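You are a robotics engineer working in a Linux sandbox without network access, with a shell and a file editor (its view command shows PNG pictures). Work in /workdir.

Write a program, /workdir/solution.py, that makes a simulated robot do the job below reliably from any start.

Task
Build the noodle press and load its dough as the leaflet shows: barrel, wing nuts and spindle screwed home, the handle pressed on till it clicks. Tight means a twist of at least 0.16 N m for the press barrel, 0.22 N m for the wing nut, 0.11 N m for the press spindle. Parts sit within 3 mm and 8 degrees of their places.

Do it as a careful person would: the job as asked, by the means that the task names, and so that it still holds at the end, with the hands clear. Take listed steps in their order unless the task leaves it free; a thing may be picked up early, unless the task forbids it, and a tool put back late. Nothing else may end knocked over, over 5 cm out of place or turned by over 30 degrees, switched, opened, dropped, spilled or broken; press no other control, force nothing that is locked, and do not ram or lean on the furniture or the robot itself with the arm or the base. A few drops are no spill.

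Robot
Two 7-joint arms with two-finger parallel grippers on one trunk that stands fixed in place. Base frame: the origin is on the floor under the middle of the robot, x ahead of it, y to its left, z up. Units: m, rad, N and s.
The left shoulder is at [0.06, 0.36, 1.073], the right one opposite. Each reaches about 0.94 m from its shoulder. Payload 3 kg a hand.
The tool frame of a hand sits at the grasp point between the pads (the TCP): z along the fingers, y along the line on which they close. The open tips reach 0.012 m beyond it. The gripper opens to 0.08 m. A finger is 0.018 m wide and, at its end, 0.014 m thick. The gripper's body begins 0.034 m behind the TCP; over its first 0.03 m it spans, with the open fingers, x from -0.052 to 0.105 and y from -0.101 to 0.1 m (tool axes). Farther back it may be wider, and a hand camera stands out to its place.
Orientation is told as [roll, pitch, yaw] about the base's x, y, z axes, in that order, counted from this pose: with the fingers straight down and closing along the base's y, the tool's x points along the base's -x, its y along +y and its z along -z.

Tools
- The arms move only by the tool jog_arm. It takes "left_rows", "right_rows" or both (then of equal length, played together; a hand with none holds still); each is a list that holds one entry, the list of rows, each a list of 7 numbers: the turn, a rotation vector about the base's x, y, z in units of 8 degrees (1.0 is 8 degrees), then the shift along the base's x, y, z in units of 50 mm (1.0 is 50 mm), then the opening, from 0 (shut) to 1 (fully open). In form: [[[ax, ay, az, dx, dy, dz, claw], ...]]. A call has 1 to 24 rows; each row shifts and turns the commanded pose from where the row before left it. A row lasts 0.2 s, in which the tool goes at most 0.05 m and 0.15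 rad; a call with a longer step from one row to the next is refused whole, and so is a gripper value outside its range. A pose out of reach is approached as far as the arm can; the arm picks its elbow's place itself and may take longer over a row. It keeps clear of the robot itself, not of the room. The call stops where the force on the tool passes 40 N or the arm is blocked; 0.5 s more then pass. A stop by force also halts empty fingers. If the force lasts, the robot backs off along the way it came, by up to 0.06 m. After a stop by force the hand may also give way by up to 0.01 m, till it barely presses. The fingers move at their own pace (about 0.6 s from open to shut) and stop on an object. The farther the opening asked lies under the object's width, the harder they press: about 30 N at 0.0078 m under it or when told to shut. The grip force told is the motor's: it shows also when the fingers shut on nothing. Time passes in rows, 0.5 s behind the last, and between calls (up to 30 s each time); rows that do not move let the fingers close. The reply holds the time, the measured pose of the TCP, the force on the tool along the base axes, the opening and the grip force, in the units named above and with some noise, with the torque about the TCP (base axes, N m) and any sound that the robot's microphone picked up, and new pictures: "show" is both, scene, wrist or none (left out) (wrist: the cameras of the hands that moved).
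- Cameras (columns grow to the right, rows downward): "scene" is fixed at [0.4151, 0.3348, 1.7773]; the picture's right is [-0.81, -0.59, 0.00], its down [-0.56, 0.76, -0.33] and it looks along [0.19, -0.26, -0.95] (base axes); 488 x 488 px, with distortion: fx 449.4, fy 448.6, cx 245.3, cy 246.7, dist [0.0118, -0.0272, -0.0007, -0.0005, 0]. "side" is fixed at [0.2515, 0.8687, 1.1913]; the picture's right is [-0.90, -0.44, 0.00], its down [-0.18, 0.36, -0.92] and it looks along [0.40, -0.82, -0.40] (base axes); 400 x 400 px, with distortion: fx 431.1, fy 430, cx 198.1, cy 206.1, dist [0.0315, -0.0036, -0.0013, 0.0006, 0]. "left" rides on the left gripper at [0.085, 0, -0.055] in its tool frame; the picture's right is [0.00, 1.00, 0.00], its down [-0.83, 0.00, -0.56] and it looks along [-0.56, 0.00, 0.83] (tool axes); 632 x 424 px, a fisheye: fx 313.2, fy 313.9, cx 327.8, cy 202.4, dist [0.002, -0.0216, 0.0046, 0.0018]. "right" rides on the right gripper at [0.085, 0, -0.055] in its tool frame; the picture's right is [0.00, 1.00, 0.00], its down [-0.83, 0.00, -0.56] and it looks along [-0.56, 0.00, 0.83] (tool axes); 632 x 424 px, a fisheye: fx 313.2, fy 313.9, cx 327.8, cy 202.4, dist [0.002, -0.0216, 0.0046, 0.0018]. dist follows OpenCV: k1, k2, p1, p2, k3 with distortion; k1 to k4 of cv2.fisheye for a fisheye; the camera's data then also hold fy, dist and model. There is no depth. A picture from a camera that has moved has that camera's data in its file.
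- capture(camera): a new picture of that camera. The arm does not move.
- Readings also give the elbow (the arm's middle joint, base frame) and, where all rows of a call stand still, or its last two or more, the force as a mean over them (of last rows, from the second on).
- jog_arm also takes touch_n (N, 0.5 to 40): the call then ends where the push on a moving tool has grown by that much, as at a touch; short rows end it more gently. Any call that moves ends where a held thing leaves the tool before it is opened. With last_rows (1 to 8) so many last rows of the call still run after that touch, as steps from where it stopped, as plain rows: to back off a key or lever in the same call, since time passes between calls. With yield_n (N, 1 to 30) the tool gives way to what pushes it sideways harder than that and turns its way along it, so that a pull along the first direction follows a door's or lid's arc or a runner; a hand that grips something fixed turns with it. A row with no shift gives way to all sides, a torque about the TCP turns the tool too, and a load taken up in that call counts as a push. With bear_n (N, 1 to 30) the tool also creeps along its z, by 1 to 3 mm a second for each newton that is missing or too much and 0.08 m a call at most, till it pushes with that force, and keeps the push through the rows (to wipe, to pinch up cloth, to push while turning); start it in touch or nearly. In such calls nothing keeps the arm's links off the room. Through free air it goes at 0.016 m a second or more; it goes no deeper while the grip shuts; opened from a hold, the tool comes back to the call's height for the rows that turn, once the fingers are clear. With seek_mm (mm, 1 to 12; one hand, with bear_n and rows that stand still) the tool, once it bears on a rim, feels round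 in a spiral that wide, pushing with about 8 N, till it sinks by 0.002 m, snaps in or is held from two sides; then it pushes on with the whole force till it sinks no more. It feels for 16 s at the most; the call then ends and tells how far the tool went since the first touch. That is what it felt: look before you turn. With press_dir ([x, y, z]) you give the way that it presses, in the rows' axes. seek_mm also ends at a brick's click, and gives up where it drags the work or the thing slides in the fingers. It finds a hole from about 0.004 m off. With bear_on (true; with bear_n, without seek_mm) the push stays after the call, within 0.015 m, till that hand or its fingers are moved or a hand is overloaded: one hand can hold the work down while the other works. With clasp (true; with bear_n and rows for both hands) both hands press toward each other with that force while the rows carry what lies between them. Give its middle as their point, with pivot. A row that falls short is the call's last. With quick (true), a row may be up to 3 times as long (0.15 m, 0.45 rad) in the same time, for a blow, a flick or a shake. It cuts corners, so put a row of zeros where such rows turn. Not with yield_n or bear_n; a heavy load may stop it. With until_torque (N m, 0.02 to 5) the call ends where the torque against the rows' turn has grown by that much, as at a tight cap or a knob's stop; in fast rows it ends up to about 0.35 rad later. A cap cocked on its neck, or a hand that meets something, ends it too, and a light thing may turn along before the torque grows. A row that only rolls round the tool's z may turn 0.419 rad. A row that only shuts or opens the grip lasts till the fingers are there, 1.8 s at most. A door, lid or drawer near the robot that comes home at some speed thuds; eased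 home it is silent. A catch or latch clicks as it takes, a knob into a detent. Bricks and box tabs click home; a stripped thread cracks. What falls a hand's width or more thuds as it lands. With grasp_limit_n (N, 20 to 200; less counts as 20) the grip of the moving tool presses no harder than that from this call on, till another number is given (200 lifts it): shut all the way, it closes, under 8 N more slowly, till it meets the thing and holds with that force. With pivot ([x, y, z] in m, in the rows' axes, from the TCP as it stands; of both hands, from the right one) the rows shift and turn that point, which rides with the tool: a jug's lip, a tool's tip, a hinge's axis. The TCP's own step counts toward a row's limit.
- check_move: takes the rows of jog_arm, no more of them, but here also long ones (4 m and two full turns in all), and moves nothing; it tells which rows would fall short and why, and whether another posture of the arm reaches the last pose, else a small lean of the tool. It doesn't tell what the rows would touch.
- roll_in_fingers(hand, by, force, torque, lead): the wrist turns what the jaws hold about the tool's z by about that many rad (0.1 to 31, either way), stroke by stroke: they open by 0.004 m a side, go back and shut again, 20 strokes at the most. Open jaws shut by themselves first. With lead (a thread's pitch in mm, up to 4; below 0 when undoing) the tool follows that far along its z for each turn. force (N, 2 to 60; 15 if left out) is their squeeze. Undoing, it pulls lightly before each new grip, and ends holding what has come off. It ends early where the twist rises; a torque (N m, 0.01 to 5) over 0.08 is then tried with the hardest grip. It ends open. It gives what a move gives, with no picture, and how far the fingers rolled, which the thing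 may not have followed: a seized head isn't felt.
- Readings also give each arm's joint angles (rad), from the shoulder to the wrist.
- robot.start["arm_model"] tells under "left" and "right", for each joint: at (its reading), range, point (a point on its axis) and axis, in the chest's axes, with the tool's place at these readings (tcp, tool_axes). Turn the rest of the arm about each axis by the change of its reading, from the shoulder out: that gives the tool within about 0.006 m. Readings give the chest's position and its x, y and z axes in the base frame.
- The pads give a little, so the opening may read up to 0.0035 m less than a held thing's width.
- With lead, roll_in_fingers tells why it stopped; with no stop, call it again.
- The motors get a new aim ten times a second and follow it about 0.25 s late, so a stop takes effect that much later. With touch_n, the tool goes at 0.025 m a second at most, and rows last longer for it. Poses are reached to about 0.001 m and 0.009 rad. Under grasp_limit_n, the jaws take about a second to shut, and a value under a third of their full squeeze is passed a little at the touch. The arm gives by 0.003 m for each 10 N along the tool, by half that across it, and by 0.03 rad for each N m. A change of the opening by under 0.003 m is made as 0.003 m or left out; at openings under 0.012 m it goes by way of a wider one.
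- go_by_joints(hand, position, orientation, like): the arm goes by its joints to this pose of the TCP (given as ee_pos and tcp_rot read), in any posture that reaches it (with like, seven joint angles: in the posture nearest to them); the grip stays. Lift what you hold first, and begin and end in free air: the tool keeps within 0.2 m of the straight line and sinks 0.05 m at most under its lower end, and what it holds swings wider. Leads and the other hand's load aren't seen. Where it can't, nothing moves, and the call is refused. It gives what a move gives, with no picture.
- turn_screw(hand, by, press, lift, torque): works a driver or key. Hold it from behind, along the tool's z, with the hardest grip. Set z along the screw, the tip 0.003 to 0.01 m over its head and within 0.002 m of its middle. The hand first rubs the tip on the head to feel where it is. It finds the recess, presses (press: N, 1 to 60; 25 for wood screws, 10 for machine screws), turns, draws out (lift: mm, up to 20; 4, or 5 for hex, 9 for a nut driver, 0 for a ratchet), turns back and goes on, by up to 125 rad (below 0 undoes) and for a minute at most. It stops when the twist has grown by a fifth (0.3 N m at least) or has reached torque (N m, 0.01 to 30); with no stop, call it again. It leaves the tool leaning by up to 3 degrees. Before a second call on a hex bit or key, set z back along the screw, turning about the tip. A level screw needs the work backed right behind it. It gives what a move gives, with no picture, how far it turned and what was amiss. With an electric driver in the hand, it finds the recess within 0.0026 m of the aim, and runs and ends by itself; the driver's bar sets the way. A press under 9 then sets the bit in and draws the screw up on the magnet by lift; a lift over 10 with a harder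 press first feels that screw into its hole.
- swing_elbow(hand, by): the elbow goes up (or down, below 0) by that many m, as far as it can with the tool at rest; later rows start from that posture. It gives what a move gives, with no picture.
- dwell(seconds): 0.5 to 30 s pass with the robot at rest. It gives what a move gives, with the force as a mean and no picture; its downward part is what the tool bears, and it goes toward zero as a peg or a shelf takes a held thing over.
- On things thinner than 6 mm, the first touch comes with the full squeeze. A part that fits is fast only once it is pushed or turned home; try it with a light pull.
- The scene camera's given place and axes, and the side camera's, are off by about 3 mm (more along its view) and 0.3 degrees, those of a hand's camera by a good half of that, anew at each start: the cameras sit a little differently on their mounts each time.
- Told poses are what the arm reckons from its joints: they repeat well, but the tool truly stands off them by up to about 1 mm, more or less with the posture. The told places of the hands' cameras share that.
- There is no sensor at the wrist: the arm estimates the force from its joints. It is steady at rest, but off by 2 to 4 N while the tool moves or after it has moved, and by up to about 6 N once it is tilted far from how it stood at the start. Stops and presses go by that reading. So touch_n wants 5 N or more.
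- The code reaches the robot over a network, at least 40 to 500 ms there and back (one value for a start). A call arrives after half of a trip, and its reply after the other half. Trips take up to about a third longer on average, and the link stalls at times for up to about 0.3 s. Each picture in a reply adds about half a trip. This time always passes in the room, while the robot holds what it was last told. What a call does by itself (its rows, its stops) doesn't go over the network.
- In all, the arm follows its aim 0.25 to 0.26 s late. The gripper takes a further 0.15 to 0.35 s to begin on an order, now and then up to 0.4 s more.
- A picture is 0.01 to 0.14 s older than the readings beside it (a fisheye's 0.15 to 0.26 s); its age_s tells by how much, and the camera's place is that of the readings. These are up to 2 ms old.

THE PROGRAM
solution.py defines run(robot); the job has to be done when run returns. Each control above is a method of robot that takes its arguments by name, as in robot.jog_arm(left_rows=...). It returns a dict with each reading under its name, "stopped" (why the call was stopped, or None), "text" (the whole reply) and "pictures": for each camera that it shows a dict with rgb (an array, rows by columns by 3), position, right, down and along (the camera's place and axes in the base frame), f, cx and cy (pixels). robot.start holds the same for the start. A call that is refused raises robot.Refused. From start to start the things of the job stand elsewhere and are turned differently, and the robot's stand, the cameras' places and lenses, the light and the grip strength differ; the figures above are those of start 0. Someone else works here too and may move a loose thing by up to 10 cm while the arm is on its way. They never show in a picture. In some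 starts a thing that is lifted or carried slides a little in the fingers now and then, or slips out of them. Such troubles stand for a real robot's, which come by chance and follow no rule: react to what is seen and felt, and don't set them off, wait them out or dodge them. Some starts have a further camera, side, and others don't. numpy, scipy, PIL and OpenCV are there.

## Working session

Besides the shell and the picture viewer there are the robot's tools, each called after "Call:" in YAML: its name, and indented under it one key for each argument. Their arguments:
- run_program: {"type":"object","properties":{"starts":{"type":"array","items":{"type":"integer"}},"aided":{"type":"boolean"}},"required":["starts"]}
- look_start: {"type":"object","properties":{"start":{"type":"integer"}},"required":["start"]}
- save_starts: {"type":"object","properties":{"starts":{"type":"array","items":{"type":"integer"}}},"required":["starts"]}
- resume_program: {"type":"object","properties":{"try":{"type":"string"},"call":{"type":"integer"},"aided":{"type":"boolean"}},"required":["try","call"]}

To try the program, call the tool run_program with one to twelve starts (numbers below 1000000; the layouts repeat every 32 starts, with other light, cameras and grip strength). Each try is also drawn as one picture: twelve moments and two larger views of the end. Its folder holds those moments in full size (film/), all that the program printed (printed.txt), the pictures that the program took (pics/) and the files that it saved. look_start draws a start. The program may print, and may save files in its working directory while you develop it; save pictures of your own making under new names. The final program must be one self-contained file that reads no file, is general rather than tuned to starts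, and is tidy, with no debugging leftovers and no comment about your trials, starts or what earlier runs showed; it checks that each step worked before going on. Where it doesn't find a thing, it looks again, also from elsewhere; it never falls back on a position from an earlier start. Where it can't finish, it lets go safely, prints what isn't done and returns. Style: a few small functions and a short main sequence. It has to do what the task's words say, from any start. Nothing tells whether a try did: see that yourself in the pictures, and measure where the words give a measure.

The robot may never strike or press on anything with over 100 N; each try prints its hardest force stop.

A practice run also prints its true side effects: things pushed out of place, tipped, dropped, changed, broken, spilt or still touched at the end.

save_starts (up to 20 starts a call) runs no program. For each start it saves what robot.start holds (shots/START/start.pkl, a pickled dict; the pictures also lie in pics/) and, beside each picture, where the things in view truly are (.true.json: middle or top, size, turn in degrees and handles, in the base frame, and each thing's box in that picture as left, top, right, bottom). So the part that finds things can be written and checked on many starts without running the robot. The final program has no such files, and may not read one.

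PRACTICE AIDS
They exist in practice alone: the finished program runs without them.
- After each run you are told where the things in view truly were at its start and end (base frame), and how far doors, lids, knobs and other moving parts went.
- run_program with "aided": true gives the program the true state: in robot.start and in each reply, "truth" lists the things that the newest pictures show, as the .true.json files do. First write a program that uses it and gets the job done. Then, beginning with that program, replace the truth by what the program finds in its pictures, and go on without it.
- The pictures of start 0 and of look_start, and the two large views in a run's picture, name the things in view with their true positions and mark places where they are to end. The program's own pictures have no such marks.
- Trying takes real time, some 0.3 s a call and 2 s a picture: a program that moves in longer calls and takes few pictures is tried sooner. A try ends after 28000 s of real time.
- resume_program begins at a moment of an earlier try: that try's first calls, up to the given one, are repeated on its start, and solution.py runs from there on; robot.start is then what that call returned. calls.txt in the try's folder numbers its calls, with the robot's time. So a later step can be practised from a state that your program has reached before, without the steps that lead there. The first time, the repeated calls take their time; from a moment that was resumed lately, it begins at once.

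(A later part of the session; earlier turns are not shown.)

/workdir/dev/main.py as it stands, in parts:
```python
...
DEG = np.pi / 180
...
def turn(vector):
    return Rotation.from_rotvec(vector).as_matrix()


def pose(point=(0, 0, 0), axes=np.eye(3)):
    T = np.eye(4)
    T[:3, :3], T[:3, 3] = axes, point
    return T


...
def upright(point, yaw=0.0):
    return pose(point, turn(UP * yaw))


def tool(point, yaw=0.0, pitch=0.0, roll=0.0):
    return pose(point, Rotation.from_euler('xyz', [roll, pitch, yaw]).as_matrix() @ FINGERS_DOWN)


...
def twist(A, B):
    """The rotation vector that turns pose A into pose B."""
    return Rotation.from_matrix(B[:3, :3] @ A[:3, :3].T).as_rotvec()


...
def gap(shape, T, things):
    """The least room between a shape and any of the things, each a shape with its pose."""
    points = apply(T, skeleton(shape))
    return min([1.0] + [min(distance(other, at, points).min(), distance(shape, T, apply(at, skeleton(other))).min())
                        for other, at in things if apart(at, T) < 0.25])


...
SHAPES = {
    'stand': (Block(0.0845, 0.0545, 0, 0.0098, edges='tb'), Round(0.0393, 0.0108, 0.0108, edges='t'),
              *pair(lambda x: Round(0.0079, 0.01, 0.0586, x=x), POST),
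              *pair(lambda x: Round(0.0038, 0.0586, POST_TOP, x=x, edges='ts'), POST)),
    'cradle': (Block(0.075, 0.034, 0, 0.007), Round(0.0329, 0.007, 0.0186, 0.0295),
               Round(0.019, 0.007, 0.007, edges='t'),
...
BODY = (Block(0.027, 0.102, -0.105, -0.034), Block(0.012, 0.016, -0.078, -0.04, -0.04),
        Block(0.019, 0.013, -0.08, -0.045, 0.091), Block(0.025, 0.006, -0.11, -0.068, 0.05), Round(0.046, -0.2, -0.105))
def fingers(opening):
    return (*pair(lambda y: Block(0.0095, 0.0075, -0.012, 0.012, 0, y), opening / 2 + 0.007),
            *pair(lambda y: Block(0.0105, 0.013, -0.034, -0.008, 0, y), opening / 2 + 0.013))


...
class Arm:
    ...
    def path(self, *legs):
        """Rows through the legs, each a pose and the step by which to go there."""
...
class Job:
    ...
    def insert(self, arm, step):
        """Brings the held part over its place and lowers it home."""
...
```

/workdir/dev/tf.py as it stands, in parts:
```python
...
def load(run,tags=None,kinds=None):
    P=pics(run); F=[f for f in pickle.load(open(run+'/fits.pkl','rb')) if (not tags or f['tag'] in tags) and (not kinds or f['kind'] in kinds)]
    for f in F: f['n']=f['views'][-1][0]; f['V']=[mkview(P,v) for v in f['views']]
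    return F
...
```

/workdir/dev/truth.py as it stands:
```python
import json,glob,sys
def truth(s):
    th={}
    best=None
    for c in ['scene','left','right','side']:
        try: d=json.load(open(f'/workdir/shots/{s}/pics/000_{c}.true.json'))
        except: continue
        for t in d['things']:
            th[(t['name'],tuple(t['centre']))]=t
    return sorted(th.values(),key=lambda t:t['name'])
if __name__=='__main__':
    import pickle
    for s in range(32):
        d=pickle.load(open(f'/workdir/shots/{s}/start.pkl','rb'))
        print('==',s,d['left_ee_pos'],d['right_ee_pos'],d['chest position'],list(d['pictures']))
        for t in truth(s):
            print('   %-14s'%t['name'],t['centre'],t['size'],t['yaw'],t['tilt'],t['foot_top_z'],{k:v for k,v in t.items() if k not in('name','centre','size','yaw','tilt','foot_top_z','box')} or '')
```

View /workdir/view/c157.png

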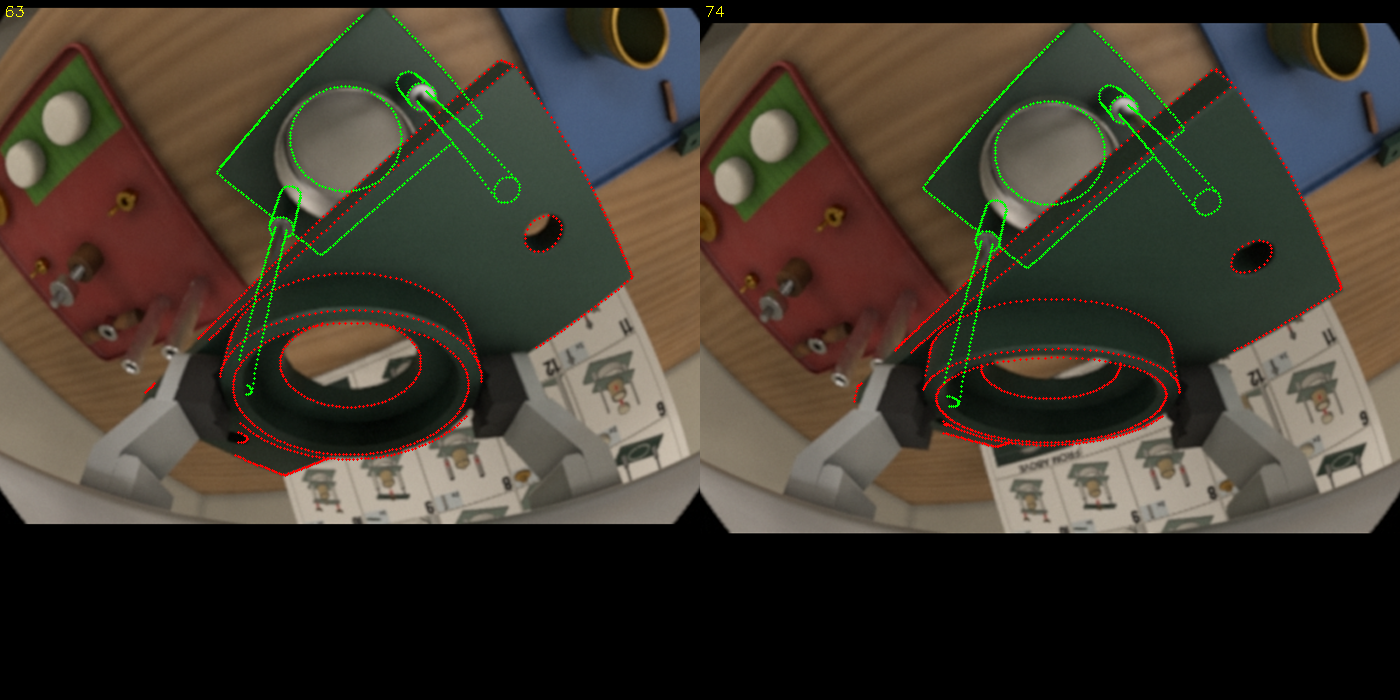

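```bash
cd /workdir; cat > /tmp/d1.py <<'E'
import pickle,sys,numpy as np,glob
from scipy.spatial.transform import Rotation as R
def P(r,h): return np.array(r[h+'_ee_pos'])*1000, np.degrees(r[h+'_tcp_rot'])
for run in sorted(glob.glob('runs/034_*'))+sorted(glob.glob('runs/033_*'))[:2]:
    C=[c for c in pickle.load(open(run+'/calls.pkl','rb'))]
    print(run)
    last={}
    prev=None
    for n,f,ch,k,r in C:
        if f=='capture': continue
        h='left' if 'left_rows' in k or k.get('hand')=='left' else 'right'
        if ch[0]=='lower' and prev and prev[0] in('settle','descend') and 'touch_n' in k:
            a,ra=P(prev[1],h); b,rb=P(r,h)
            print('  #%d %s after %s x%d dxy'%(n,h[0],prev[0],prev[2]),np.round(b-a,1).tolist(),'rot',np.round(rb-ra,1).tolist(),'STOP' if r['stopped'] else '', 'w',r[h+'_gripper_width'])
        prev=(ch[0],r,(prev[2]+1 if prev and prev[0]==ch[0] else 1))
E
python3 /tmp/d1.py
```

```text
runs/034_start119
  #48 l after settle x1 dxy [0.2, -0.4, -13.9] rot [0.2, 0.0, -0.1]  w 0.003
  #67 l after settle x4 dxy [0.0, -0.4, -19.7] rot [0.1, 0.0, 0.0] STOP w 0.0658
  #88 l after settle x1 dxy [-0.3, 0.2, -9.0] rot [0.0, 0.0, 0.0]  w 0.051
  #106 l after settle x4 dxy [-0.8, -0.6, -7.7] rot [0.3, -0.2, 0.0]  w 0.056
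  #152 r after settle x1 dxy [0.1, 0.1, -12.5] rot [0.0, 0.0, 0.0]  w 0.039
  #169 r after settle x2 dxy [-0.8, -0.6, -13.1] rot [0.0, 0.1, 0.0]  w 0.0393
  #184 r after settle x1 dxy [0.1, 0.7, -17.2] rot [0.0, 0.0, 0.0]  w 0.0175
  #199 r after settle x1 dxy [0.2, -0.4, -76.3] rot [0.0, 0.0, 0.0]  w 0.0173
  #215 r after settle x1 dxy [-0.7, -0.3, -76.4] rot [0.0, 0.1, -0.1]  w 0.0168
  #232 l after settle x1 dxy [0.6, -0.7, -30.0] rot [0.2, 0.0, 0.3]  w 0.0245
  #252 r after settle x4 dxy [-0.1, -0.1, -12.9] rot [0.1, 0.0, 0.0] STOP w 0.0152
  #296 r after settle x1 dxy [0.3, -1.0, -12.0] rot [0.1, 0.0, 0.0] STOP w 0.0152
  #344 r after settle x1 dxy [-0.2, -0.2, -9.0] rot [0.0, 0.0, 0.0] STOP w 0.0267
runs/034_start120
  #70 l after settle x1 dxy [0.3, -0.3, -13.4] rot [0.2, -0.1, -0.1]  w 0.0027
  #89 l after settle x4 dxy [0.7, 0.3, -78.7] rot [0.0, 0.0, 0.0]  w 0.0657
  #106 l after settle x2 dxy [-0.4, -0.1, -9.4] rot [0.0, 0.0, 0.0]  w 0.0512
  #124 l after settle x4 dxy [-0.1, 0.0, -7.9] rot [0.0, 0.0, 0.0] STOP w 0.0557
  #161 r after settle x1 dxy [0.2, 0.3, -14.0] rot [0.0, 0.0, 0.0]  w 0.0394
  #177 r after settle x1 dxy [0.2, 0.1, -13.7] rot [0.1, -0.1, 0.0]  w 0.039
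  #192 r after settle x1 dxy [0.3, 0.3, -18.4] rot [-0.1, 0.0, 0.1]  w 0.0174
  #207 r after settle x1 dxy [0.6, -0.1, -76.3] rot [0.1, 0.0, 0.0]  w 0.0167
  #223 r after settle x1 dxy [0.4, 0.3, -76.1] rot [0.0, 0.0, 0.0]  w 0.0164
  #241 l after settle x1 dxy [0.0, 0.2, -6.2] rot [0.0, -0.1, -0.1] STOP w 0.0248
  #265 r after settle x3 dxy [-0.9, 0.8, -13.3] rot [0.0, 0.0, 0.0] STOP w 0.015
  #309 r after settle x1 dxy [-0.2, 0.0, -6.8] rot [0.0, 0.0, 0.0] STOP w 0.0152
  #353 r after settle x1 dxy [-0.7, -0.2, -21.2] rot [0.0, 0.0, 0.0]  w 0.0268
  #391 r after settle x4 dxy [0.2, -0.6, -7.1] rot [0.0, 0.0, 0.0] STOP w 0.0234
runs/034_start147
  #68 l after settle x1 dxy [0.2, -0.9, -13.4] rot [0.4, 0.2, 0.0]  w 0.0029
  #83 l after settle x1 dxy [0.3, 0.0, -16.6] rot [-0.1, -0.1, -0.1] STOP w 0.0652
  #102 l after settle x1 dxy [0.1, 0.0, -8.2] rot [0.0, 0.0, 0.0]  w 0.0511
  #118 l after settle x2 dxy [0.0, 0.2, -6.8] rot [0.0, 0.0, 0.0] STOP w 0.0562
  #157 r after settle x1 dxy [-0.3, -0.3, -13.5] rot [0.0, 0.0, 0.0]  w 0.0389
  #172 r after settle x1 dxy [0.6, 0.2, -13.2] rot [0.0, 0.0, 0.0]  w 0.0392
  #189 r after settle x1 dxy [0.3, 0.8, -19.2] rot [0.0, -0.1, 0.0]  w 0.0173
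  #205 r after settle x2 dxy [0.5, -0.2, -77.0] rot [0.0, 0.0, 0.0]  w 0.0173
  #221 r after settle x1 dxy [-0.1, 0.0, -76.8] rot [0.0, 0.0, 0.0]  w 0.0162
  #239 l after settle x1 dxy [0.8, -0.1, -29.8] rot [0.0, 0.0, 0.0]  w 0.0245
  #259 r after settle x4 dxy [0.6, -0.7, -13.0] rot [0.1, 0.0, 0.0] STOP w 0.0148
  #306 r after settle x4 dxy [-0.1, 0.1, -13.0] rot [-0.2, 0.0, -0.1] STOP w 0.0151
  #353 r after settle x1 dxy [-0.2, -0.3, -21.2] rot [0.1, 0.0, 0.0] STOP w 0.0266
  #392 r after settle x4 dxy [0.7, -0.7, -16.2] rot [0.0, 0.0, -0.1] STOP w 0.0234
runs/034_start157
  #49 l after settle x2 dxy [0.5, -0.4, -13.1] rot [0.2, -0.1, -0.1]  w 0.0019
  #65 l after settle x1 dxy [-0.1, -0.9, -2.8] rot [0.0, 0.0, 0.0] STOP w 0.0656
  #76 l after settle x1 dxy [0.1, -0.3, -78.8] rot [0.0, 0.0, -0.1]  w 0.0656
  #95 l after settle x1 dxy [0.1, -0.1, -8.8] rot [0.0, 0.0, 0.1]  w 0.051
  #113 l after settle x4 dxy [0.1, 0.2, -6.6] rot [0.0, 0.0, 0.0] STOP w 0.0566
  #150 r after settle x1 dxy [0.2, 0.2, -13.3] rot [0.0, 0.0, 0.0]  w 0.0394
  #167 r after settle x1 dxy [-0.3, -0.1, -14.0] rot [0.0, 0.0, 0.0]  w 0.0389
  #182 r after settle x1 dxy [0.0, -0.1, -14.7] rot [0.0, 0.0, 0.0] STOP w 0.0174
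  #197 r after settle x1 dxy [0.7, 0.3, -75.2] rot [0.4, 0.1, 0.5]  w 0.0171
  #213 r after settle x1 dxy [0.4, 0.4, -75.8] rot [0.0, 0.0, 0.0]  w 0.0166
  #233 l after settle x3 dxy [0.4, 0.0, -30.2] rot [0.0, 0.0, -0.1] STOP w 0.0253
  #250 r after settle x1 dxy [-0.1, 0.1, -13.1] rot [0.0, 0.0, 0.0] STOP w 0.015
  #296 r after settle x3 dxy [0.3, -0.6, -12.5] rot [0.0, 0.0, 0.0] STOP w 0.015
  #366 r after settle x1 dxy [0.2, 0.0, -21.3] rot [0.0, 0.0, 0.0]  w 0.0267
  #404 r after settle x4 dxy [0.2, 0.1, -16.2] rot [0.1, 0.1, 0.0]  w 0.0234
runs/033_start105
  #71 l after settle x2 dxy [0.6, -0.4, -14.8] rot [0.3, 0.1, 0.0]  w 0.0022
  #88 l after settle x2 dxy [0.6, -0.1, -77.2] rot [-0.1, 0.2, 0.0]  w 0.0656
  #105 l after settle x2 dxy [-0.4, 0.1, -8.0] rot [0.0, 0.0, 0.0]  w 0.051
  #123 l after settle x4 dxy [0.0, -0.1, -7.1] rot [-0.1, 0.0, 0.0] STOP w 0.0551
  #138 r after settle x1 dxy [0.2, 0.1, -76.1] rot [0.0, 0.0, 0.0]  w 0.0163
  #154 r after settle x1 dxy [0.6, 0.6, -77.2] rot [0.0, 0.1, -0.5]  w 0.0163
  #175 l after settle x4 dxy [1.1, 0.3, -30.2] rot [0.3, 0.2, -0.4] STOP w 0.0246
runs/033_start126
  #68 l after settle x1 dxy [-0.2, -0.3, -13.2] rot [0.1, 0.0, -0.1]  w 0.0022
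  #87 l after settle x4 dxy [0.3, -0.2, -22.8] rot [0.0, -0.1, 0.1] STOP w 0.0657
  #104 l after settle x1 dxy [-0.2, 0.3, -8.9] rot [0.0, 0.0, 0.0]  w 0.051
  #120 l after settle x2 dxy [0.1, 0.1, -7.0] rot [0.0, 0.0, 0.0] STOP w 0.0565
  #135 r after settle x1 dxy [0.4, 0.5, -75.9] rot [0.0, 0.0, 0.0]  w 0.0169
  #152 r after settle x2 dxy [0.6, -0.1, -76.8] rot [0.0, 0.0, 0.0]  w 0.0163
  #171 l after settle x2 dxy [-0.1, -0.3, -30.4] rot [0.0, 0.1, -0.2] STOP w 0.0249
```

```bash
cd /workdir; cat > /tmp/d2.py <<'E'
import pickle,sys,numpy as np,glob
from scipy.spatial.transform import Rotation as R
for run in sorted(glob.glob('runs/034_*'))[1:4]:
    C=[c for c in pickle.load(open(run+'/calls.pkl','rb'))]
    print(run)
    cmd={}; seq=[]
    for n,f,ch,k,r in C:
        if f=='capture': continue
        h='left' if 'left_rows' in k or k.get('hand')=='left' else 'right'
        if f=='go_by_joints': cmd[h]=np.array(k['position'])*1000; seq=[]; d=np.zeros(3)
        elif f=='jog_arm' and cmd.get(h) is not None:
            d=np.sum(k[h+'_rows'][0],axis=0)[3:6]*50; cmd[h]=cmd[h]+d
        else: continue
        e=np.array(r[h+'_ee_pos'])*1000-cmd[h]
        seq.append('%s(%.1f,%.1f%s)'%(ch[0][:2],e[0],e[1],'' if r['stopped'] else ',%.1f'%e[2]))
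        if ch[0]=='lower': print('  #%d %s w%.3f'%(n,h[0],r[h+'_gripper_width']),' '.join(seq)); cmd[h]=None
        if r['stopped']: cmd[h]=None
E
python3 /tmp/d2.py
```

```text
runs/034_start120
  #70 l w0.003 tr(-0.1,-0.3,0.1) de(0.1,0.3,0.0) se(-0.1,0.1,-0.5) lo(0.2,-0.2,0.5)
  #89 l w0.066 tr(0.7,1.4,0.0) de(-0.2,0.4,0.3) se(0.5,0.1,0.4) se(-0.2,0.4,-0.2) se(0.3,-0.1,0.0) se(-0.4,-0.4,0.6) lo(0.3,-0.1,0.6)
  #106 l w0.051 tr(-0.0,-0.9,-0.1) de(-0.2,0.4,-0.2) se(0.1,-0.3,0.2) se(0.7,-0.0,0.5) lo(0.3,-0.1,-0.6)
  #124 l w0.056 tr(0.7,0.5,0.5) de(0.1,-0.5,-0.1) se(0.5,-0.0,0.1) se(-0.4,0.3,-0.1) se(0.2,0.3,-0.1) se(0.7,0.4,0.2) lo(0.6,0.4)
  #161 r w0.039 tr(0.5,0.3,-0.6) de(0.3,-0.0,-0.5) se(-0.0,-0.2,-0.0) lo(0.2,0.1,0.5)
  #177 r w0.039 tr(0.2,0.5,-0.4) de(0.2,0.1,0.4) se(0.3,0.4,0.5) lo(0.5,0.5,0.9)
  #192 r w0.017 tr(0.2,0.1,-0.1) de(0.0,-0.7,0.1) se(0.4,-0.4,0.4) lo(0.7,-0.1,0.2)
  #207 r w0.017 tr(0.1,0.2,0.4) de(-0.3,-0.1,-0.2) se(-0.1,0.1,-0.0) lo(0.5,0.0,0.3)
  #223 r w0.016 tr(-0.4,1.3,-0.4) de(-0.1,0.2,0.0) se(-0.2,0.1,-0.2) lo(0.2,0.4,0.1)
  #241 l w0.025 tr(-0.7,-0.4,0.3) de(0.4,-0.1,0.2) se(0.4,0.0,-0.3) lo(0.4,0.2)
  #265 r w0.015 tr(-0.0,0.2,0.2) de(0.2,0.1,-0.1) se(0.1,-0.2,-0.0) se(0.4,0.3,0.2) se(0.4,-0.2,0.2) lo(-0.5,0.6)
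  #309 r w0.015 tr(-0.3,-0.8,0.3) de(-0.3,0.4,0.1) se(-0.1,0.4,0.2) lo(-0.3,0.4)
  #353 r w0.027 tr(-0.4,0.2,0.1) de(0.1,0.1,-0.4) se(0.2,0.6,0.1) lo(-0.5,0.4,2.3)
  #391 r w0.023 tr(-0.6,0.6,0.2) de(0.1,-0.1,-0.2) se(0.4,0.1,0.1) se(0.7,0.3,0.2) se(0.2,0.0,0.2) se(-0.2,-0.2,0.2) lo(-0.0,-0.8)
runs/034_start147
  #68 l w0.003 tr(-0.2,-1.2,0.4) de(0.1,0.4,-0.1) se(0.3,0.6,0.1) lo(0.5,-0.3,1.8)
  #83 l w0.065 tr(0.3,0.3,-0.4) de(0.7,-0.2,0.3) se(0.3,-0.3,-0.0) lo(0.6,-0.3)
  #102 l w0.051 tr(0.1,-0.3,-0.3) de(0.0,0.5,-0.2) se(0.0,0.2,-0.2) lo(0.1,0.2,-0.3)
  #118 l w0.056 tr(-0.1,0.5,0.1) de(-0.2,0.8,0.2) se(-0.4,0.3,-0.1) se(0.3,0.3,0.0) lo(0.3,0.5)
  #157 r w0.039 tr(-0.4,0.7,-0.5) de(-0.1,0.1,0.2) se(0.0,0.1,-0.0) lo(-0.3,-0.2,0.3)
  #172 r w0.039 tr(0.0,0.7,0.4) de(-0.5,0.1,-0.1) se(-0.2,-0.0,-0.3) lo(0.4,0.2,0.3)
  #189 r w0.017 tr(-0.0,0.6,-0.3) de(0.2,0.2,0.2) se(0.2,0.0,0.7) lo(0.5,0.8,0.0)
  #205 r w0.017 tr(-0.7,0.3,0.0) de(-0.0,-0.4,0.3) se(0.2,0.3,-0.1) se(-0.4,0.2,0.5) lo(0.1,-0.0,0.3)
  #221 r w0.016 tr(0.7,0.3,-0.3) de(0.3,0.2,-0.0) se(0.5,0.2,0.2) lo(0.4,0.2,0.0)
  #239 l w0.025 tr(0.4,1.7,-0.4) de(-0.3,-0.2,0.3) se(-0.1,0.0,-0.1) lo(0.7,-0.1,2.4)
  #259 r w0.015 tr(0.5,0.1,-0.1) de(0.0,-0.1,0.5) se(-0.3,0.1,-0.3) se(0.1,-0.6,0.3) se(0.2,-0.3,-0.2) se(-0.0,0.2,0.2) lo(0.6,-0.5)
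  #306 r w0.015 tr(-0.6,0.3,0.1) de(0.2,0.2,-0.2) se(0.2,-0.1,0.8) se(-0.0,-0.5,0.0) se(-0.7,-0.1,-0.2) se(-0.3,-0.3,0.0) lo(-0.4,-0.2)
  #353 r w0.027 tr(-0.2,-0.1,0.5) de(-0.2,-0.4,-0.4) se(-0.3,0.1,-0.2) lo(-0.5,-0.2)
  #392 r w0.023 tr(-0.6,0.7,-0.2) de(-0.4,-0.5,0.0) se(-0.8,0.2,0.1) se(0.0,0.1,0.1) se(0.5,0.2,-0.1) se(-0.1,-0.3,-0.1) lo(0.6,-1.0)
runs/034_start157
  #49 l w0.002 tr(0.4,-0.5,-0.9) de(0.0,-0.1,-0.5) se(-0.9,0.0,-0.4) se(-0.5,-0.1,-0.7) lo(0.0,-0.5,0.8)
  #65 l w0.066 tr(-0.0,-0.4,-0.2) de(0.3,-0.3,-0.5) se(0.3,-0.1,0.3) lo(0.2,-1.0)
  #95 l w0.051 tr(-0.1,1.0,0.2) de(-0.2,-0.1,0.1) se(0.2,0.3,0.5) lo(0.3,0.2,0.1)
  #113 l w0.057 tr(-0.2,-0.4,-0.1) de(0.2,-0.5,0.2) se(-0.1,-0.0,0.5) se(-0.0,-0.4,-0.2) se(0.0,-0.5,0.7) se(0.1,-0.8,0.1) lo(0.2,-0.6)
  #150 r w0.039 tr(0.0,0.6,0.4) de(0.2,-0.5,0.3) se(0.1,-0.7,-0.1) lo(0.3,-0.5,0.2)
  #167 r w0.039 tr(0.1,0.3,-0.9) de(0.2,-0.0,-0.4) se(0.2,0.1,-0.3) lo(-0.1,-0.0,-0.2)
  #182 r w0.017 tr(0.3,0.3,0.4) de(-0.1,-0.1,0.4) se(-0.1,0.5,-0.4) lo(-0.1,0.4)
  #197 r w0.017 tr(0.1,0.2,-0.2) de(0.0,0.0,-0.1) se(0.2,-0.0,-0.4) lo(0.9,0.3,0.7)
  #213 r w0.017 tr(0.6,-1.0,-0.0) de(0.0,0.3,-0.4) se(0.3,-0.3,-0.0) lo(0.7,0.1,0.9)
  #233 l w0.025 tr(-0.0,0.1,0.4) de(0.2,-0.1,-0.1) se(0.3,0.4,0.2) se(0.3,-0.5,-0.4) se(0.4,-0.1,-0.1) lo(0.8,-0.1)
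  #250 r w0.015 tr(-0.1,0.1,0.0) de(0.2,0.2,0.1) se(-0.0,-0.0,0.3) lo(-0.1,0.1)
  #296 r w0.015 tr(-0.1,0.0,-0.6) de(0.1,0.0,-0.1) se(-0.3,0.3,0.1) se(0.4,-0.1,0.0) se(0.0,0.0,-0.1) lo(0.3,-0.6)
  #366 r w0.027 tr(0.0,-0.2,-0.1) de(-0.1,0.1,-0.6) se(-0.3,-0.1,0.3) lo(-0.1,-0.1,2.8)
  #404 r w0.023 tr(0.5,-0.9,0.3) de(-0.4,0.4,0.4) se(-0.1,-0.0,0.1) se(0.1,-0.3,-0.3) se(-0.3,-0.1,0.4) se(-0.5,-0.3,-0.4) lo(-0.3,-0.2,2.7)
```

```bash
cd /workdir; cat > /tmp/d3.py <<'E'
import pickle,sys,numpy as np,glob
sys.path.insert(0,'/workdir/dev')
from main import *
S={}
for run in sorted(glob.glob('runs/034_*'))+sorted(glob.glob('runs/033_*'))+sorted(glob.glob('runs/029_*')):
    C=[c for c in pickle.load(open(run+'/calls.pkl','rb'))]
    cmd={}; seq=[]; prev=None
    for n,f,ch,k,r in C:
        if f=='capture': continue
        h='left' if 'left_rows' in k or k.get('hand')=='left' else 'right'
        if f=='go_by_joints': cmd[h]=tool(k['position'],*k['orientation'][::-1]); seq=[]
        elif f=='jog_arm' and cmd.get(h) is not None:
            for row in k[h+'_rows'][0]:
                cmd[h]=pose(cmd[h][:3,3]+np.array(row[3:6])*.05,turn(np.array(row[:3])*8*DEG)@cmd[h][:3,:3])
        else: continue
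        now=tool(r[h+'_ee_pos'],*r[h+'_tcp_rot'][::-1])
        e=np.r_[(now-cmd[h])[:3,3]*1000,twist(cmd[h],now)/DEG]
        seq.append('%s(%.1f,%.1f,%.1f)'%(ch[0][:2],*e[3:]))
        if not r['stopped'] and 'bear_n' not in k:
            S.setdefault((ch[0],h),[]).append(e)
            if ch[0]=='lower' and prev is not None: S.setdefault(('lower-settle',h),[]).append(e-prev)
        prev=e
        if ch[0]=='lower':
            if '034_start157' in run: print('  #%d %s w%.3f'%(n,h[0],r[h+'_gripper_width']),' '.join(seq))
            cmd[h]=None
        if r['stopped']: cmd[h]=None
for k,v in sorted(S.items()):
    v=np.array(v); print(k,len(v),'mean',np.round(v.mean(0),2).tolist(),'sd',np.round(v.std(0),2).tolist())
E
python3 /tmp/d3.py
```

```text
  #49 l w0.002 tr(-0.1,-0.1,0.0) de(-0.1,0.0,0.3) se(-0.2,0.1,0.0) se(-0.2,0.2,-0.2) lo(-0.2,0.0,-0.3)
  #65 l w0.066 tr(-0.2,0.0,-0.4) de(0.1,-0.0,-0.0) se(-0.1,0.0,-0.1) lo(-0.1,0.0,-0.1)
  #95 l w0.051 tr(0.0,-0.2,-0.0) de(0.1,-0.3,-0.1) se(-0.0,0.1,-0.0) lo(-0.0,0.1,0.1)
  #113 l w0.057 tr(-0.1,0.0,0.0) de(-0.3,0.0,0.0) se(0.1,-0.1,0.1) se(-0.0,0.0,0.3) se(-0.1,0.1,-0.2) se(-0.1,0.3,0.0) lo(-0.1,0.3,0.0)
  #150 r w0.039 tr(-0.2,0.1,0.3) de(-0.0,-0.0,0.1) se(0.2,-0.0,0.0) lo(0.2,-0.0,0.0)
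  #167 r w0.039 tr(-0.1,0.2,0.2) de(-0.0,0.1,-0.1) se(0.0,0.1,0.2) lo(0.0,0.1,0.2)
  #182 r w0.017 tr(-0.1,-0.1,-0.1) de(-0.2,-0.2,0.2) se(-0.2,-0.3,0.2) lo(-0.2,-0.3,0.2)
  #197 r w0.017 tr(-0.1,-0.1,-0.1) de(-0.2,-0.2,-0.3) se(-0.3,-0.1,-0.3) lo(-0.1,0.2,0.1)
  #213 r w0.017 tr(0.0,-0.2,0.0) de(0.0,-0.3,-0.2) se(0.3,-0.0,0.2) lo(0.3,-0.0,0.2)
  #233 l w0.025 tr(0.0,0.2,-0.2) de(0.2,-0.0,-0.0) se(-0.2,0.1,-0.0) se(-0.0,-0.0,0.1) se(0.1,-0.1,0.1) lo(0.1,-0.1,0.0)
  #250 r w0.015 tr(-0.2,0.1,-0.1) de(0.2,0.0,0.2) se(0.1,0.1,0.2) lo(0.1,0.1,0.2)
  #296 r w0.015 tr(-0.1,0.2,-0.0) de(-0.1,-0.0,-0.1) se(0.1,0.0,-0.2) se(0.2,0.1,-0.3) se(0.3,0.2,-0.4) lo(0.3,0.2,-0.4)
  #366 r w0.027 tr(-0.2,-0.0,-0.3) de(-0.2,-0.1,-0.2) se(-0.3,-0.1,-0.2) lo(-0.3,-0.1,-0.2)
  #404 r w0.023 tr(0.1,-0.1,-0.0) de(-0.2,-0.0,0.2) se(-0.0,-0.1,0.1) se(0.1,-0.2,0.1) se(-0.3,-0.1,0.0) se(-0.0,-0.3,0.0) lo(-0.1,-0.2,0.0)
('both', 'left') 48 mean [0.41, 0.05, -0.17, 0.06, 0.01, 0.05] sd [0.51, 0.53, 0.89, 0.09, 0.17, 0.11]
('carry_stand', 'left') 24 mean [0.22, 0.08, 0.04, 0.01, -0.03, 0.04] sd [0.41, 0.5, 0.57, 0.12, 0.15, 0.12]
('carry_stand', 'right') 24 mean [-19.71, -1.79, 16.74, -0.03, -0.01, -0.01] sd [37.0, 3.57, 23.75, 0.14, 0.12, 0.16]
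('descend', 'left') 136 mean [0.04, -0.0, -0.02, -0.01, 0.01, -0.0] sd [0.29, 0.28, 0.28, 0.13, 0.13, 0.15]
('descend', 'right') 159 mean [-0.02, -0.02, 0.01, -0.01, -0.03, 0.02] sd [0.28, 0.28, 0.29, 0.14, 0.13, 0.15]
('grip', 'left') 63 mean [-0.02, -0.02, 0.21, -0.01, 0.02, 0.01] sd [0.34, 0.28, 0.44, 0.13, 0.13, 0.16]
('grip', 'right') 70 mean [0.08, 0.06, 0.08, 0.01, -0.0, -0.01] sd [0.33, 0.32, 0.27, 0.14, 0.15, 0.13]
('lower', 'left') 36 mean [0.2, -0.16, 1.0, -0.0, -0.09, -0.01] sd [0.33, 0.32, 0.87, 0.16, 0.13, 0.16]
('lower', 'right') 51 mean [0.23, 0.12, 0.49, -0.02, -0.02, 0.04] sd [0.29, 0.31, 0.8, 0.17, 0.14, 0.15]
('lower-settle', 'left') 36 mean [0.23, -0.18, 1.05, -0.0, -0.1, -0.01] sd [0.38, 0.3, 1.05, 0.07, 0.17, 0.08]
('lower-settle', 'right') 51 mean [0.16, 0.11, 0.44, 0.0, 0.02, 0.01] sd [0.36, 0.39, 0.81, 0.06, 0.1, 0.11]
('pick', 'left') 57 mean [0.06, -0.03, 0.2, -0.01, 0.03, 0.0] sd [0.36, 0.24, 0.42, 0.15, 0.13, 0.15]
('pick', 'right') 73 mean [0.08, 0.08, 0.01, -0.01, 0.01, 0.01] sd [0.34, 0.32, 0.32, 0.17, 0.16, 0.15]
('put_down', 'left') 1 mean [0.33, -0.04, -0.19, 0.01, -0.35, -0.28] sd [0.0, 0.0, 0.0, 0.0, 0.0, 0.0]
('rise', 'left') 67 mean [-0.12, 0.05, 0.2, -0.02, 0.04, 0.01] sd [0.35, 0.37, 0.46, 0.13, 0.11, 0.14]
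('rise', 'right') 74 mean [-6.55, -0.61, 5.66, 0.01, 0.01, -0.02] sd [22.98, 2.19, 15.58, 0.13, 0.13, 0.13]
('settle', 'left') 118 mean [0.04, -0.04, -0.05, -0.01, 0.02, 0.01] sd [0.35, 0.33, 0.37, 0.16, 0.16, 0.14]
('settle', 'right') 116 mean [0.05, 0.01, 0.04, -0.01, -0.04, 0.02] sd [0.31, 0.31, 0.29, 0.16, 0.15, 0.16]
('travel', 'left') 369 mean [-0.07, 0.02, -0.01, -0.01, -0.02, -0.02] sd [0.35, 0.44, 0.35, 0.14, 0.14, 0.14]
('travel', 'right') 401 mean [-0.06, 0.03, 0.03, 0.01, -0.02, 0.0] sd [0.33, 0.45, 0.32, 0.13, 0.14, 0.14]
```

```bash
cd /workdir; cat /tmp/ed.py; cat dev/mock.py; cp -r src /tmp/src_ctx6
```

```text
import re
def sub(f,a,b):
    p='/workdir/src/'+f; s=open(p).read(); assert s.count(a)==1,(f,a,s.count(a)); open(p,'w').write(s.replace(a,b))
"""Kinematic mock: catches Python errors on the main path and on retry paths."""
import sys,pickle,os,time
sys.path.insert(0,'/workdir/dev')
import main as M
from main import *
import tfind
s=int(sys.argv[1]); FAIL=sys.argv[2:]; V=os.environ.get('V')
class Rob:
    class Refused(Exception): pass
    def __init__(r):
        r.start=pickle.load(open('/workdir/shots/0/start.pkl','rb')); r.st={k:v for k,v in r.start.items() if k!='pictures'}; r.t=0; r.n=0; r.job=None; r.turned=0
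    def T(r,h): return tool(r.st[h+'_ee_pos'],*r.st[h+'_tcp_rot'][::-1])
    def put(r,h,T): r.st[h+'_ee_pos']=T[:3,3].tolist(); r.st[h+'_tcp_rot']=tool_angles(T).tolist()
    def rep(r,**k): r.n+=1; r.t+=.3; return {**r.st,'time':r.t,'stopped':None,**k}
    def jog_arm(r,**k):
        stop=None; heard=None
        for a in r.job.arms:
            h=a.name
            if h+'_rows' not in k: continue
            rows=k[h+'_rows'][0]; assert 1<=len(rows)<=24,len(rows); T=r.T(h)
            for row in rows:
                sp,sh=np.array(row[:3])*8*DEG,np.array(row[3:6])*.05
                pure=norm(sh)==0 and norm(np.cross(unit(sp),T[:3,2]))<.08
                assert norm(sh)<=.05 and norm(sp)<=(.419 if pure else .15),(row,T); assert 0<=row[6]<=1
                if 'until_torque' in k:
                    kind=a.part.kind
                    if r.turned+norm(sp)>THREADS[kind].turns*2*np.pi+.3: stop='torque'; break
                    r.turned+=norm(sp)
                T=pose(T[:3,3]+sh,turn(sp)@T[:3,:3]); r.t+=max(.2,norm(sh)/.025*('touch_n' in k))
            r.put(h,T); o=rows[-1][6]*.08
            w=GRIPS[a.part.kind].width if a.part else .007
            r.st[h+'_gripper_width']=max(o,w); r.st[h+'_grip_force']=30. if o<=w else 0.
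            if not a.part: r.turned=0 if len(k)==1 and r.job.arms[0].part is None and r.job.arms[1].part is None else r.turned
            if 'bear_n' in k: heard='snap'
        r.t+=.5
        return r.rep(stopped=stop,heard=heard)
    def go_by_joints(r,hand,position,orientation,like):
        a=[a for a in r.job.arms if a.name==hand][0]; T=tool(position,*orientation[::-1]); assert a.stretch(T)<.716,(a.stretch(T),position); assert -3.65<like[-1]<2.08,like
        r.put(hand,T); r.t+=2.5; return r.rep()
    def capture(r,camera):
        p=dict(r.start['pictures'][camera]); T=r.T(camera); p['position']=apply(T,[.085,0,-.055]); A=T[:3,:3]
        p['right'],p['down'],p['along']=A@[0,1,0],A@[-.83,0,-.56],A@[-.56,0,.83]; r.t+=.3
        return r.rep(pictures={camera:p})
rob=Rob()
init=M.Job.__init__
def i2(self,robot): init(self,robot); rob.job=self
M.Job.__init__=i2
cnt={}
def adj(shape,views,place,slack,others=(),start=3):
    x=np.zeros(len(slack)); place(x); f=sys._getframe(); names=[]
    while f: names.append(f.f_code.co_name); f=f.f_back
    kind=[k for k in SHAPES if SHAPES[k]==shape][0]
    for key in FAIL:
        tag,k,n=key.split(':')
        if tag in names and k==kind:
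            cnt[key]=cnt.get(key,0)+1
            if cnt[key]<=int(n): return x,.05
    return x,.8
M.adjust=adj
from truth import truth
TR=truth(s); P=[]; TRAYS=[]; KIND={v:k for k,v in tfind.NAME.items()}
for t in TR:
    if t['name'] in KIND: P.append((KIND[t['name']],upright(t['centre'],t['yaw']*DEG)@nudge([0,0,0,t['tilt']*DEG*(t['tilt']>15),0,0])@pose((0,0,-t['size'][2]/2))))
    else: TRAYS.append(((Block(t['size'][0]/2,t['size'][1]/2,0,.01),),upright([*t['centre'][:2],.74],t['yaw']*DEG)))
D=dict(P); F=upright(D['barrel'][:3,3]*[1,1,0]+[0,0,.74],heading(D['barrel'])); q=apply(inv(F),[D[k][:3,3] for k in('bowl','barrel','disc')]); lo,hi=q.min(0)-.06,q.max(0)+.06
TRAYS.append(((Block(*(hi-lo)[:2]/2,0,.01,*(hi+lo)[:2]/2),),F))
class Tab:
    def __init__(s,*a): s.things=[(p.shape[:1],p.pose,p) for p in rob.job.parts if p.kind in PLATES+('stand',)]
    def room(s,lifted=()):
        th=TRAYS+[(a,b) for a,b,p in s.things if p not in lifted]
        return lambda pts: min(min(distance(sh,T,np.c_[pts[:,:2],pts[:,0]*0+T[2,3]+.003]).min() for sh,T in th),pts[:,0].min()-.33)
M.Table=Tab
M.refine_turned=lambda kind,T,views,others=():M.refine(kind,T,views,others)
def rec(kinds,plans,known,least):
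    out=[]; kinds=list(kinds); job=rob.job
    for k,T in P:
        if k in kinds:
            kinds.remove(k); out.append(Part(k,job.stand.pose if k=='stand' and job.stand else getattr(job,'last',{}).get(k,T) if k in PLATES else T))
    return out
sv=M.Job.survey
def s2(self,w=True,with_stand=None):
    self.last={p.kind:p.pose for p in self.parts}; sv(self,w if with_stand is None else with_stand)
M.Job.survey=s2
M.recognise=rec
do=M.Job.do
def d2(self,step):
    t,c=rob.t,time.process_time(); rob.turned=0; do(self,step); V and print('%s %.0f+%.1f'%(step.kind,rob.t-t,time.process_time()-c),end=' | ')
M.Job.do=d2
G=os.environ.get('G'); cl=M.Job.close
def c2(self,a):
    p=a.part; T=a.now; th=self.things(p)
    b=min(gap(BODY,T,th+[(p.shape,p.pose)]),apply(T,skeleton(BODY))[:,2].min()-TABLE-.013); f=gap(fingers(GRIPS[p.kind].opening),T,th); lean=np.arccos(min(1,-T[2,2]))/DEG
    if G and (b<.015 or f<.005 or lean>3): print('%s b%.0f f%.0f lean%.0f rel%.0f;'%(p.kind,b*1e3,f*1e3,lean,np.arccos(min(1,-(inv(p.pose)@T)[2,2]))/DEG),end=' ')
    return cl(self,a)
M.Job.close=c2
rl=M.Job.release
def r2(self,a):
    p=a.part; T=a.now; th=self.things(p); b=gap(BODY,T,th); lean=np.arccos(min(1,-T[2,2]))/DEG
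    if G and (b<.008 and p.kind not in('barrel','spacer') or lean>3): print('REL %s b%.0f lean%.0f;'%(p.kind,b*1e3,lean),end=' ')
    return rl(self,a)
M.Job.release=r2
M.run(rob); print(s,rob.n,'calls','%.0f s'%rob.t,np.round((rob.job.stand.pose-D['stand'])[:2,3],2))
```

```bash
cd /workdir; grep -h press_on runs/0{26,29,34}_*/log.txt | cut -c1-140; python3 - <<'E'
import sys; sys.path.insert(0,'/workdir/dev')
from main import *
st=upright((.6323,.0692,.74),109.8*DEG)
for z in (.872,.8459,.822):
    T=tool((.6311,.0708,z),-27.9*DEG,-13.4*DEG,.7*DEG)
    print(z,[round(gap((b,),T,[(SHAPES['stand'],st)])*1000,1) for b in BODY],round(gap(fingers(.0656),T,[(SHAPES['stand'],st)])*1000,1))
E
```

```text
#425 953s r4126     press_on right [675.5, 33.6, 968.1] F [-0.5, -0.2, 11.7] Tz 0.06 w 0.0234 g 29.8 None 
#429 961s r4164     press_on right [675.1, 33.3, 982.0] F [-5.9, -3.3, 15.1] Tz 0.14 w 0.0 g 21.0 None snap
#437 1044s r4390     press_on right [659.3, 61.4, 967.8] F [-0.3, -1.3, 11.1] Tz 0.03 w 0.0233 g 32.4 None 
#441 1054s r4440     press_on right [658.6, 61.1, 981.6] F [-3.3, -4.3, 15.1] Tz 0.04 w 0.0 g 23.7 None snap
#454 983s r4371     press_on right [527.4, 60.6, 967.2] F [-3.0, -0.2, 12.2] Tz 0.03 w 0.0235 g 29.9 None snap
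#420 1032s r4273     press_on right [730.9, -44.6, 967.1] F [-5.6, -7.6, 15.9] Tz 0.16 w 0.0232 g 33.3 None snap
#403 949s r3947     press_on right [640.1, 59.7, 967.2] F [-5.9, -3.7, 15.3] Tz -0.36 w 0.0231 g 37.9 None 
#404 952s r3974     press_on right [639.8, 59.9, 963.8] F [-7.5, -5.9, 23.7] Tz -0.39 w 0.0233 g 38.3 None snap
#394 946s r4504     press_on right [650.7, 63.1, 967.9] F [-4.0, -5.7, 15.1] Tz 0.18 w 0.0234 g 29.2 None 
#395 949s r4535     press_on right [650.2, 63.8, 964.9] F [-7.5, -6.9, 24.0] Tz 0.2 w 0.0235 g 28.7 None snap
#393 950s r4708     press_on right [661.7, 56.5, 966.0] F [-0.5, -4.2, 15.5] Tz 0.0 w 0.0234 g 35.3 None 
#394 953s r4738     press_on right [661.7, 56.2, 964.7] F [-5.6, -9.8, 24.5] Tz 0.11 w 0.0234 g 35.2 None snap
#405 970s r4645     press_on right [631.8, 74.3, 967.5] F [-1.5, -1.0, 15.8] Tz 0.18 w 0.0234 g 32.2 None 
#406 973s r4676     press_on right [631.4, 74.4, 964.3] F [-7.0, -7.3, 24.9] Tz 0.13 w 0.0234 g 31.6 None snap
0.872 [np.float64(0.0), np.float64(21.5), np.float64(43.2), np.float64(31.6), np.float64(44.8)] 20.6
0.8459 [np.float64(0.0), np.float64(21.5), np.float64(43.2), np.float64(30.6), np.float64(19.2)] 20.6
0.822 [np.float64(0.0), np.float64(21.5), np.float64(43.2), np.float64(30.6), np.float64(0.0)] 20.6
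```

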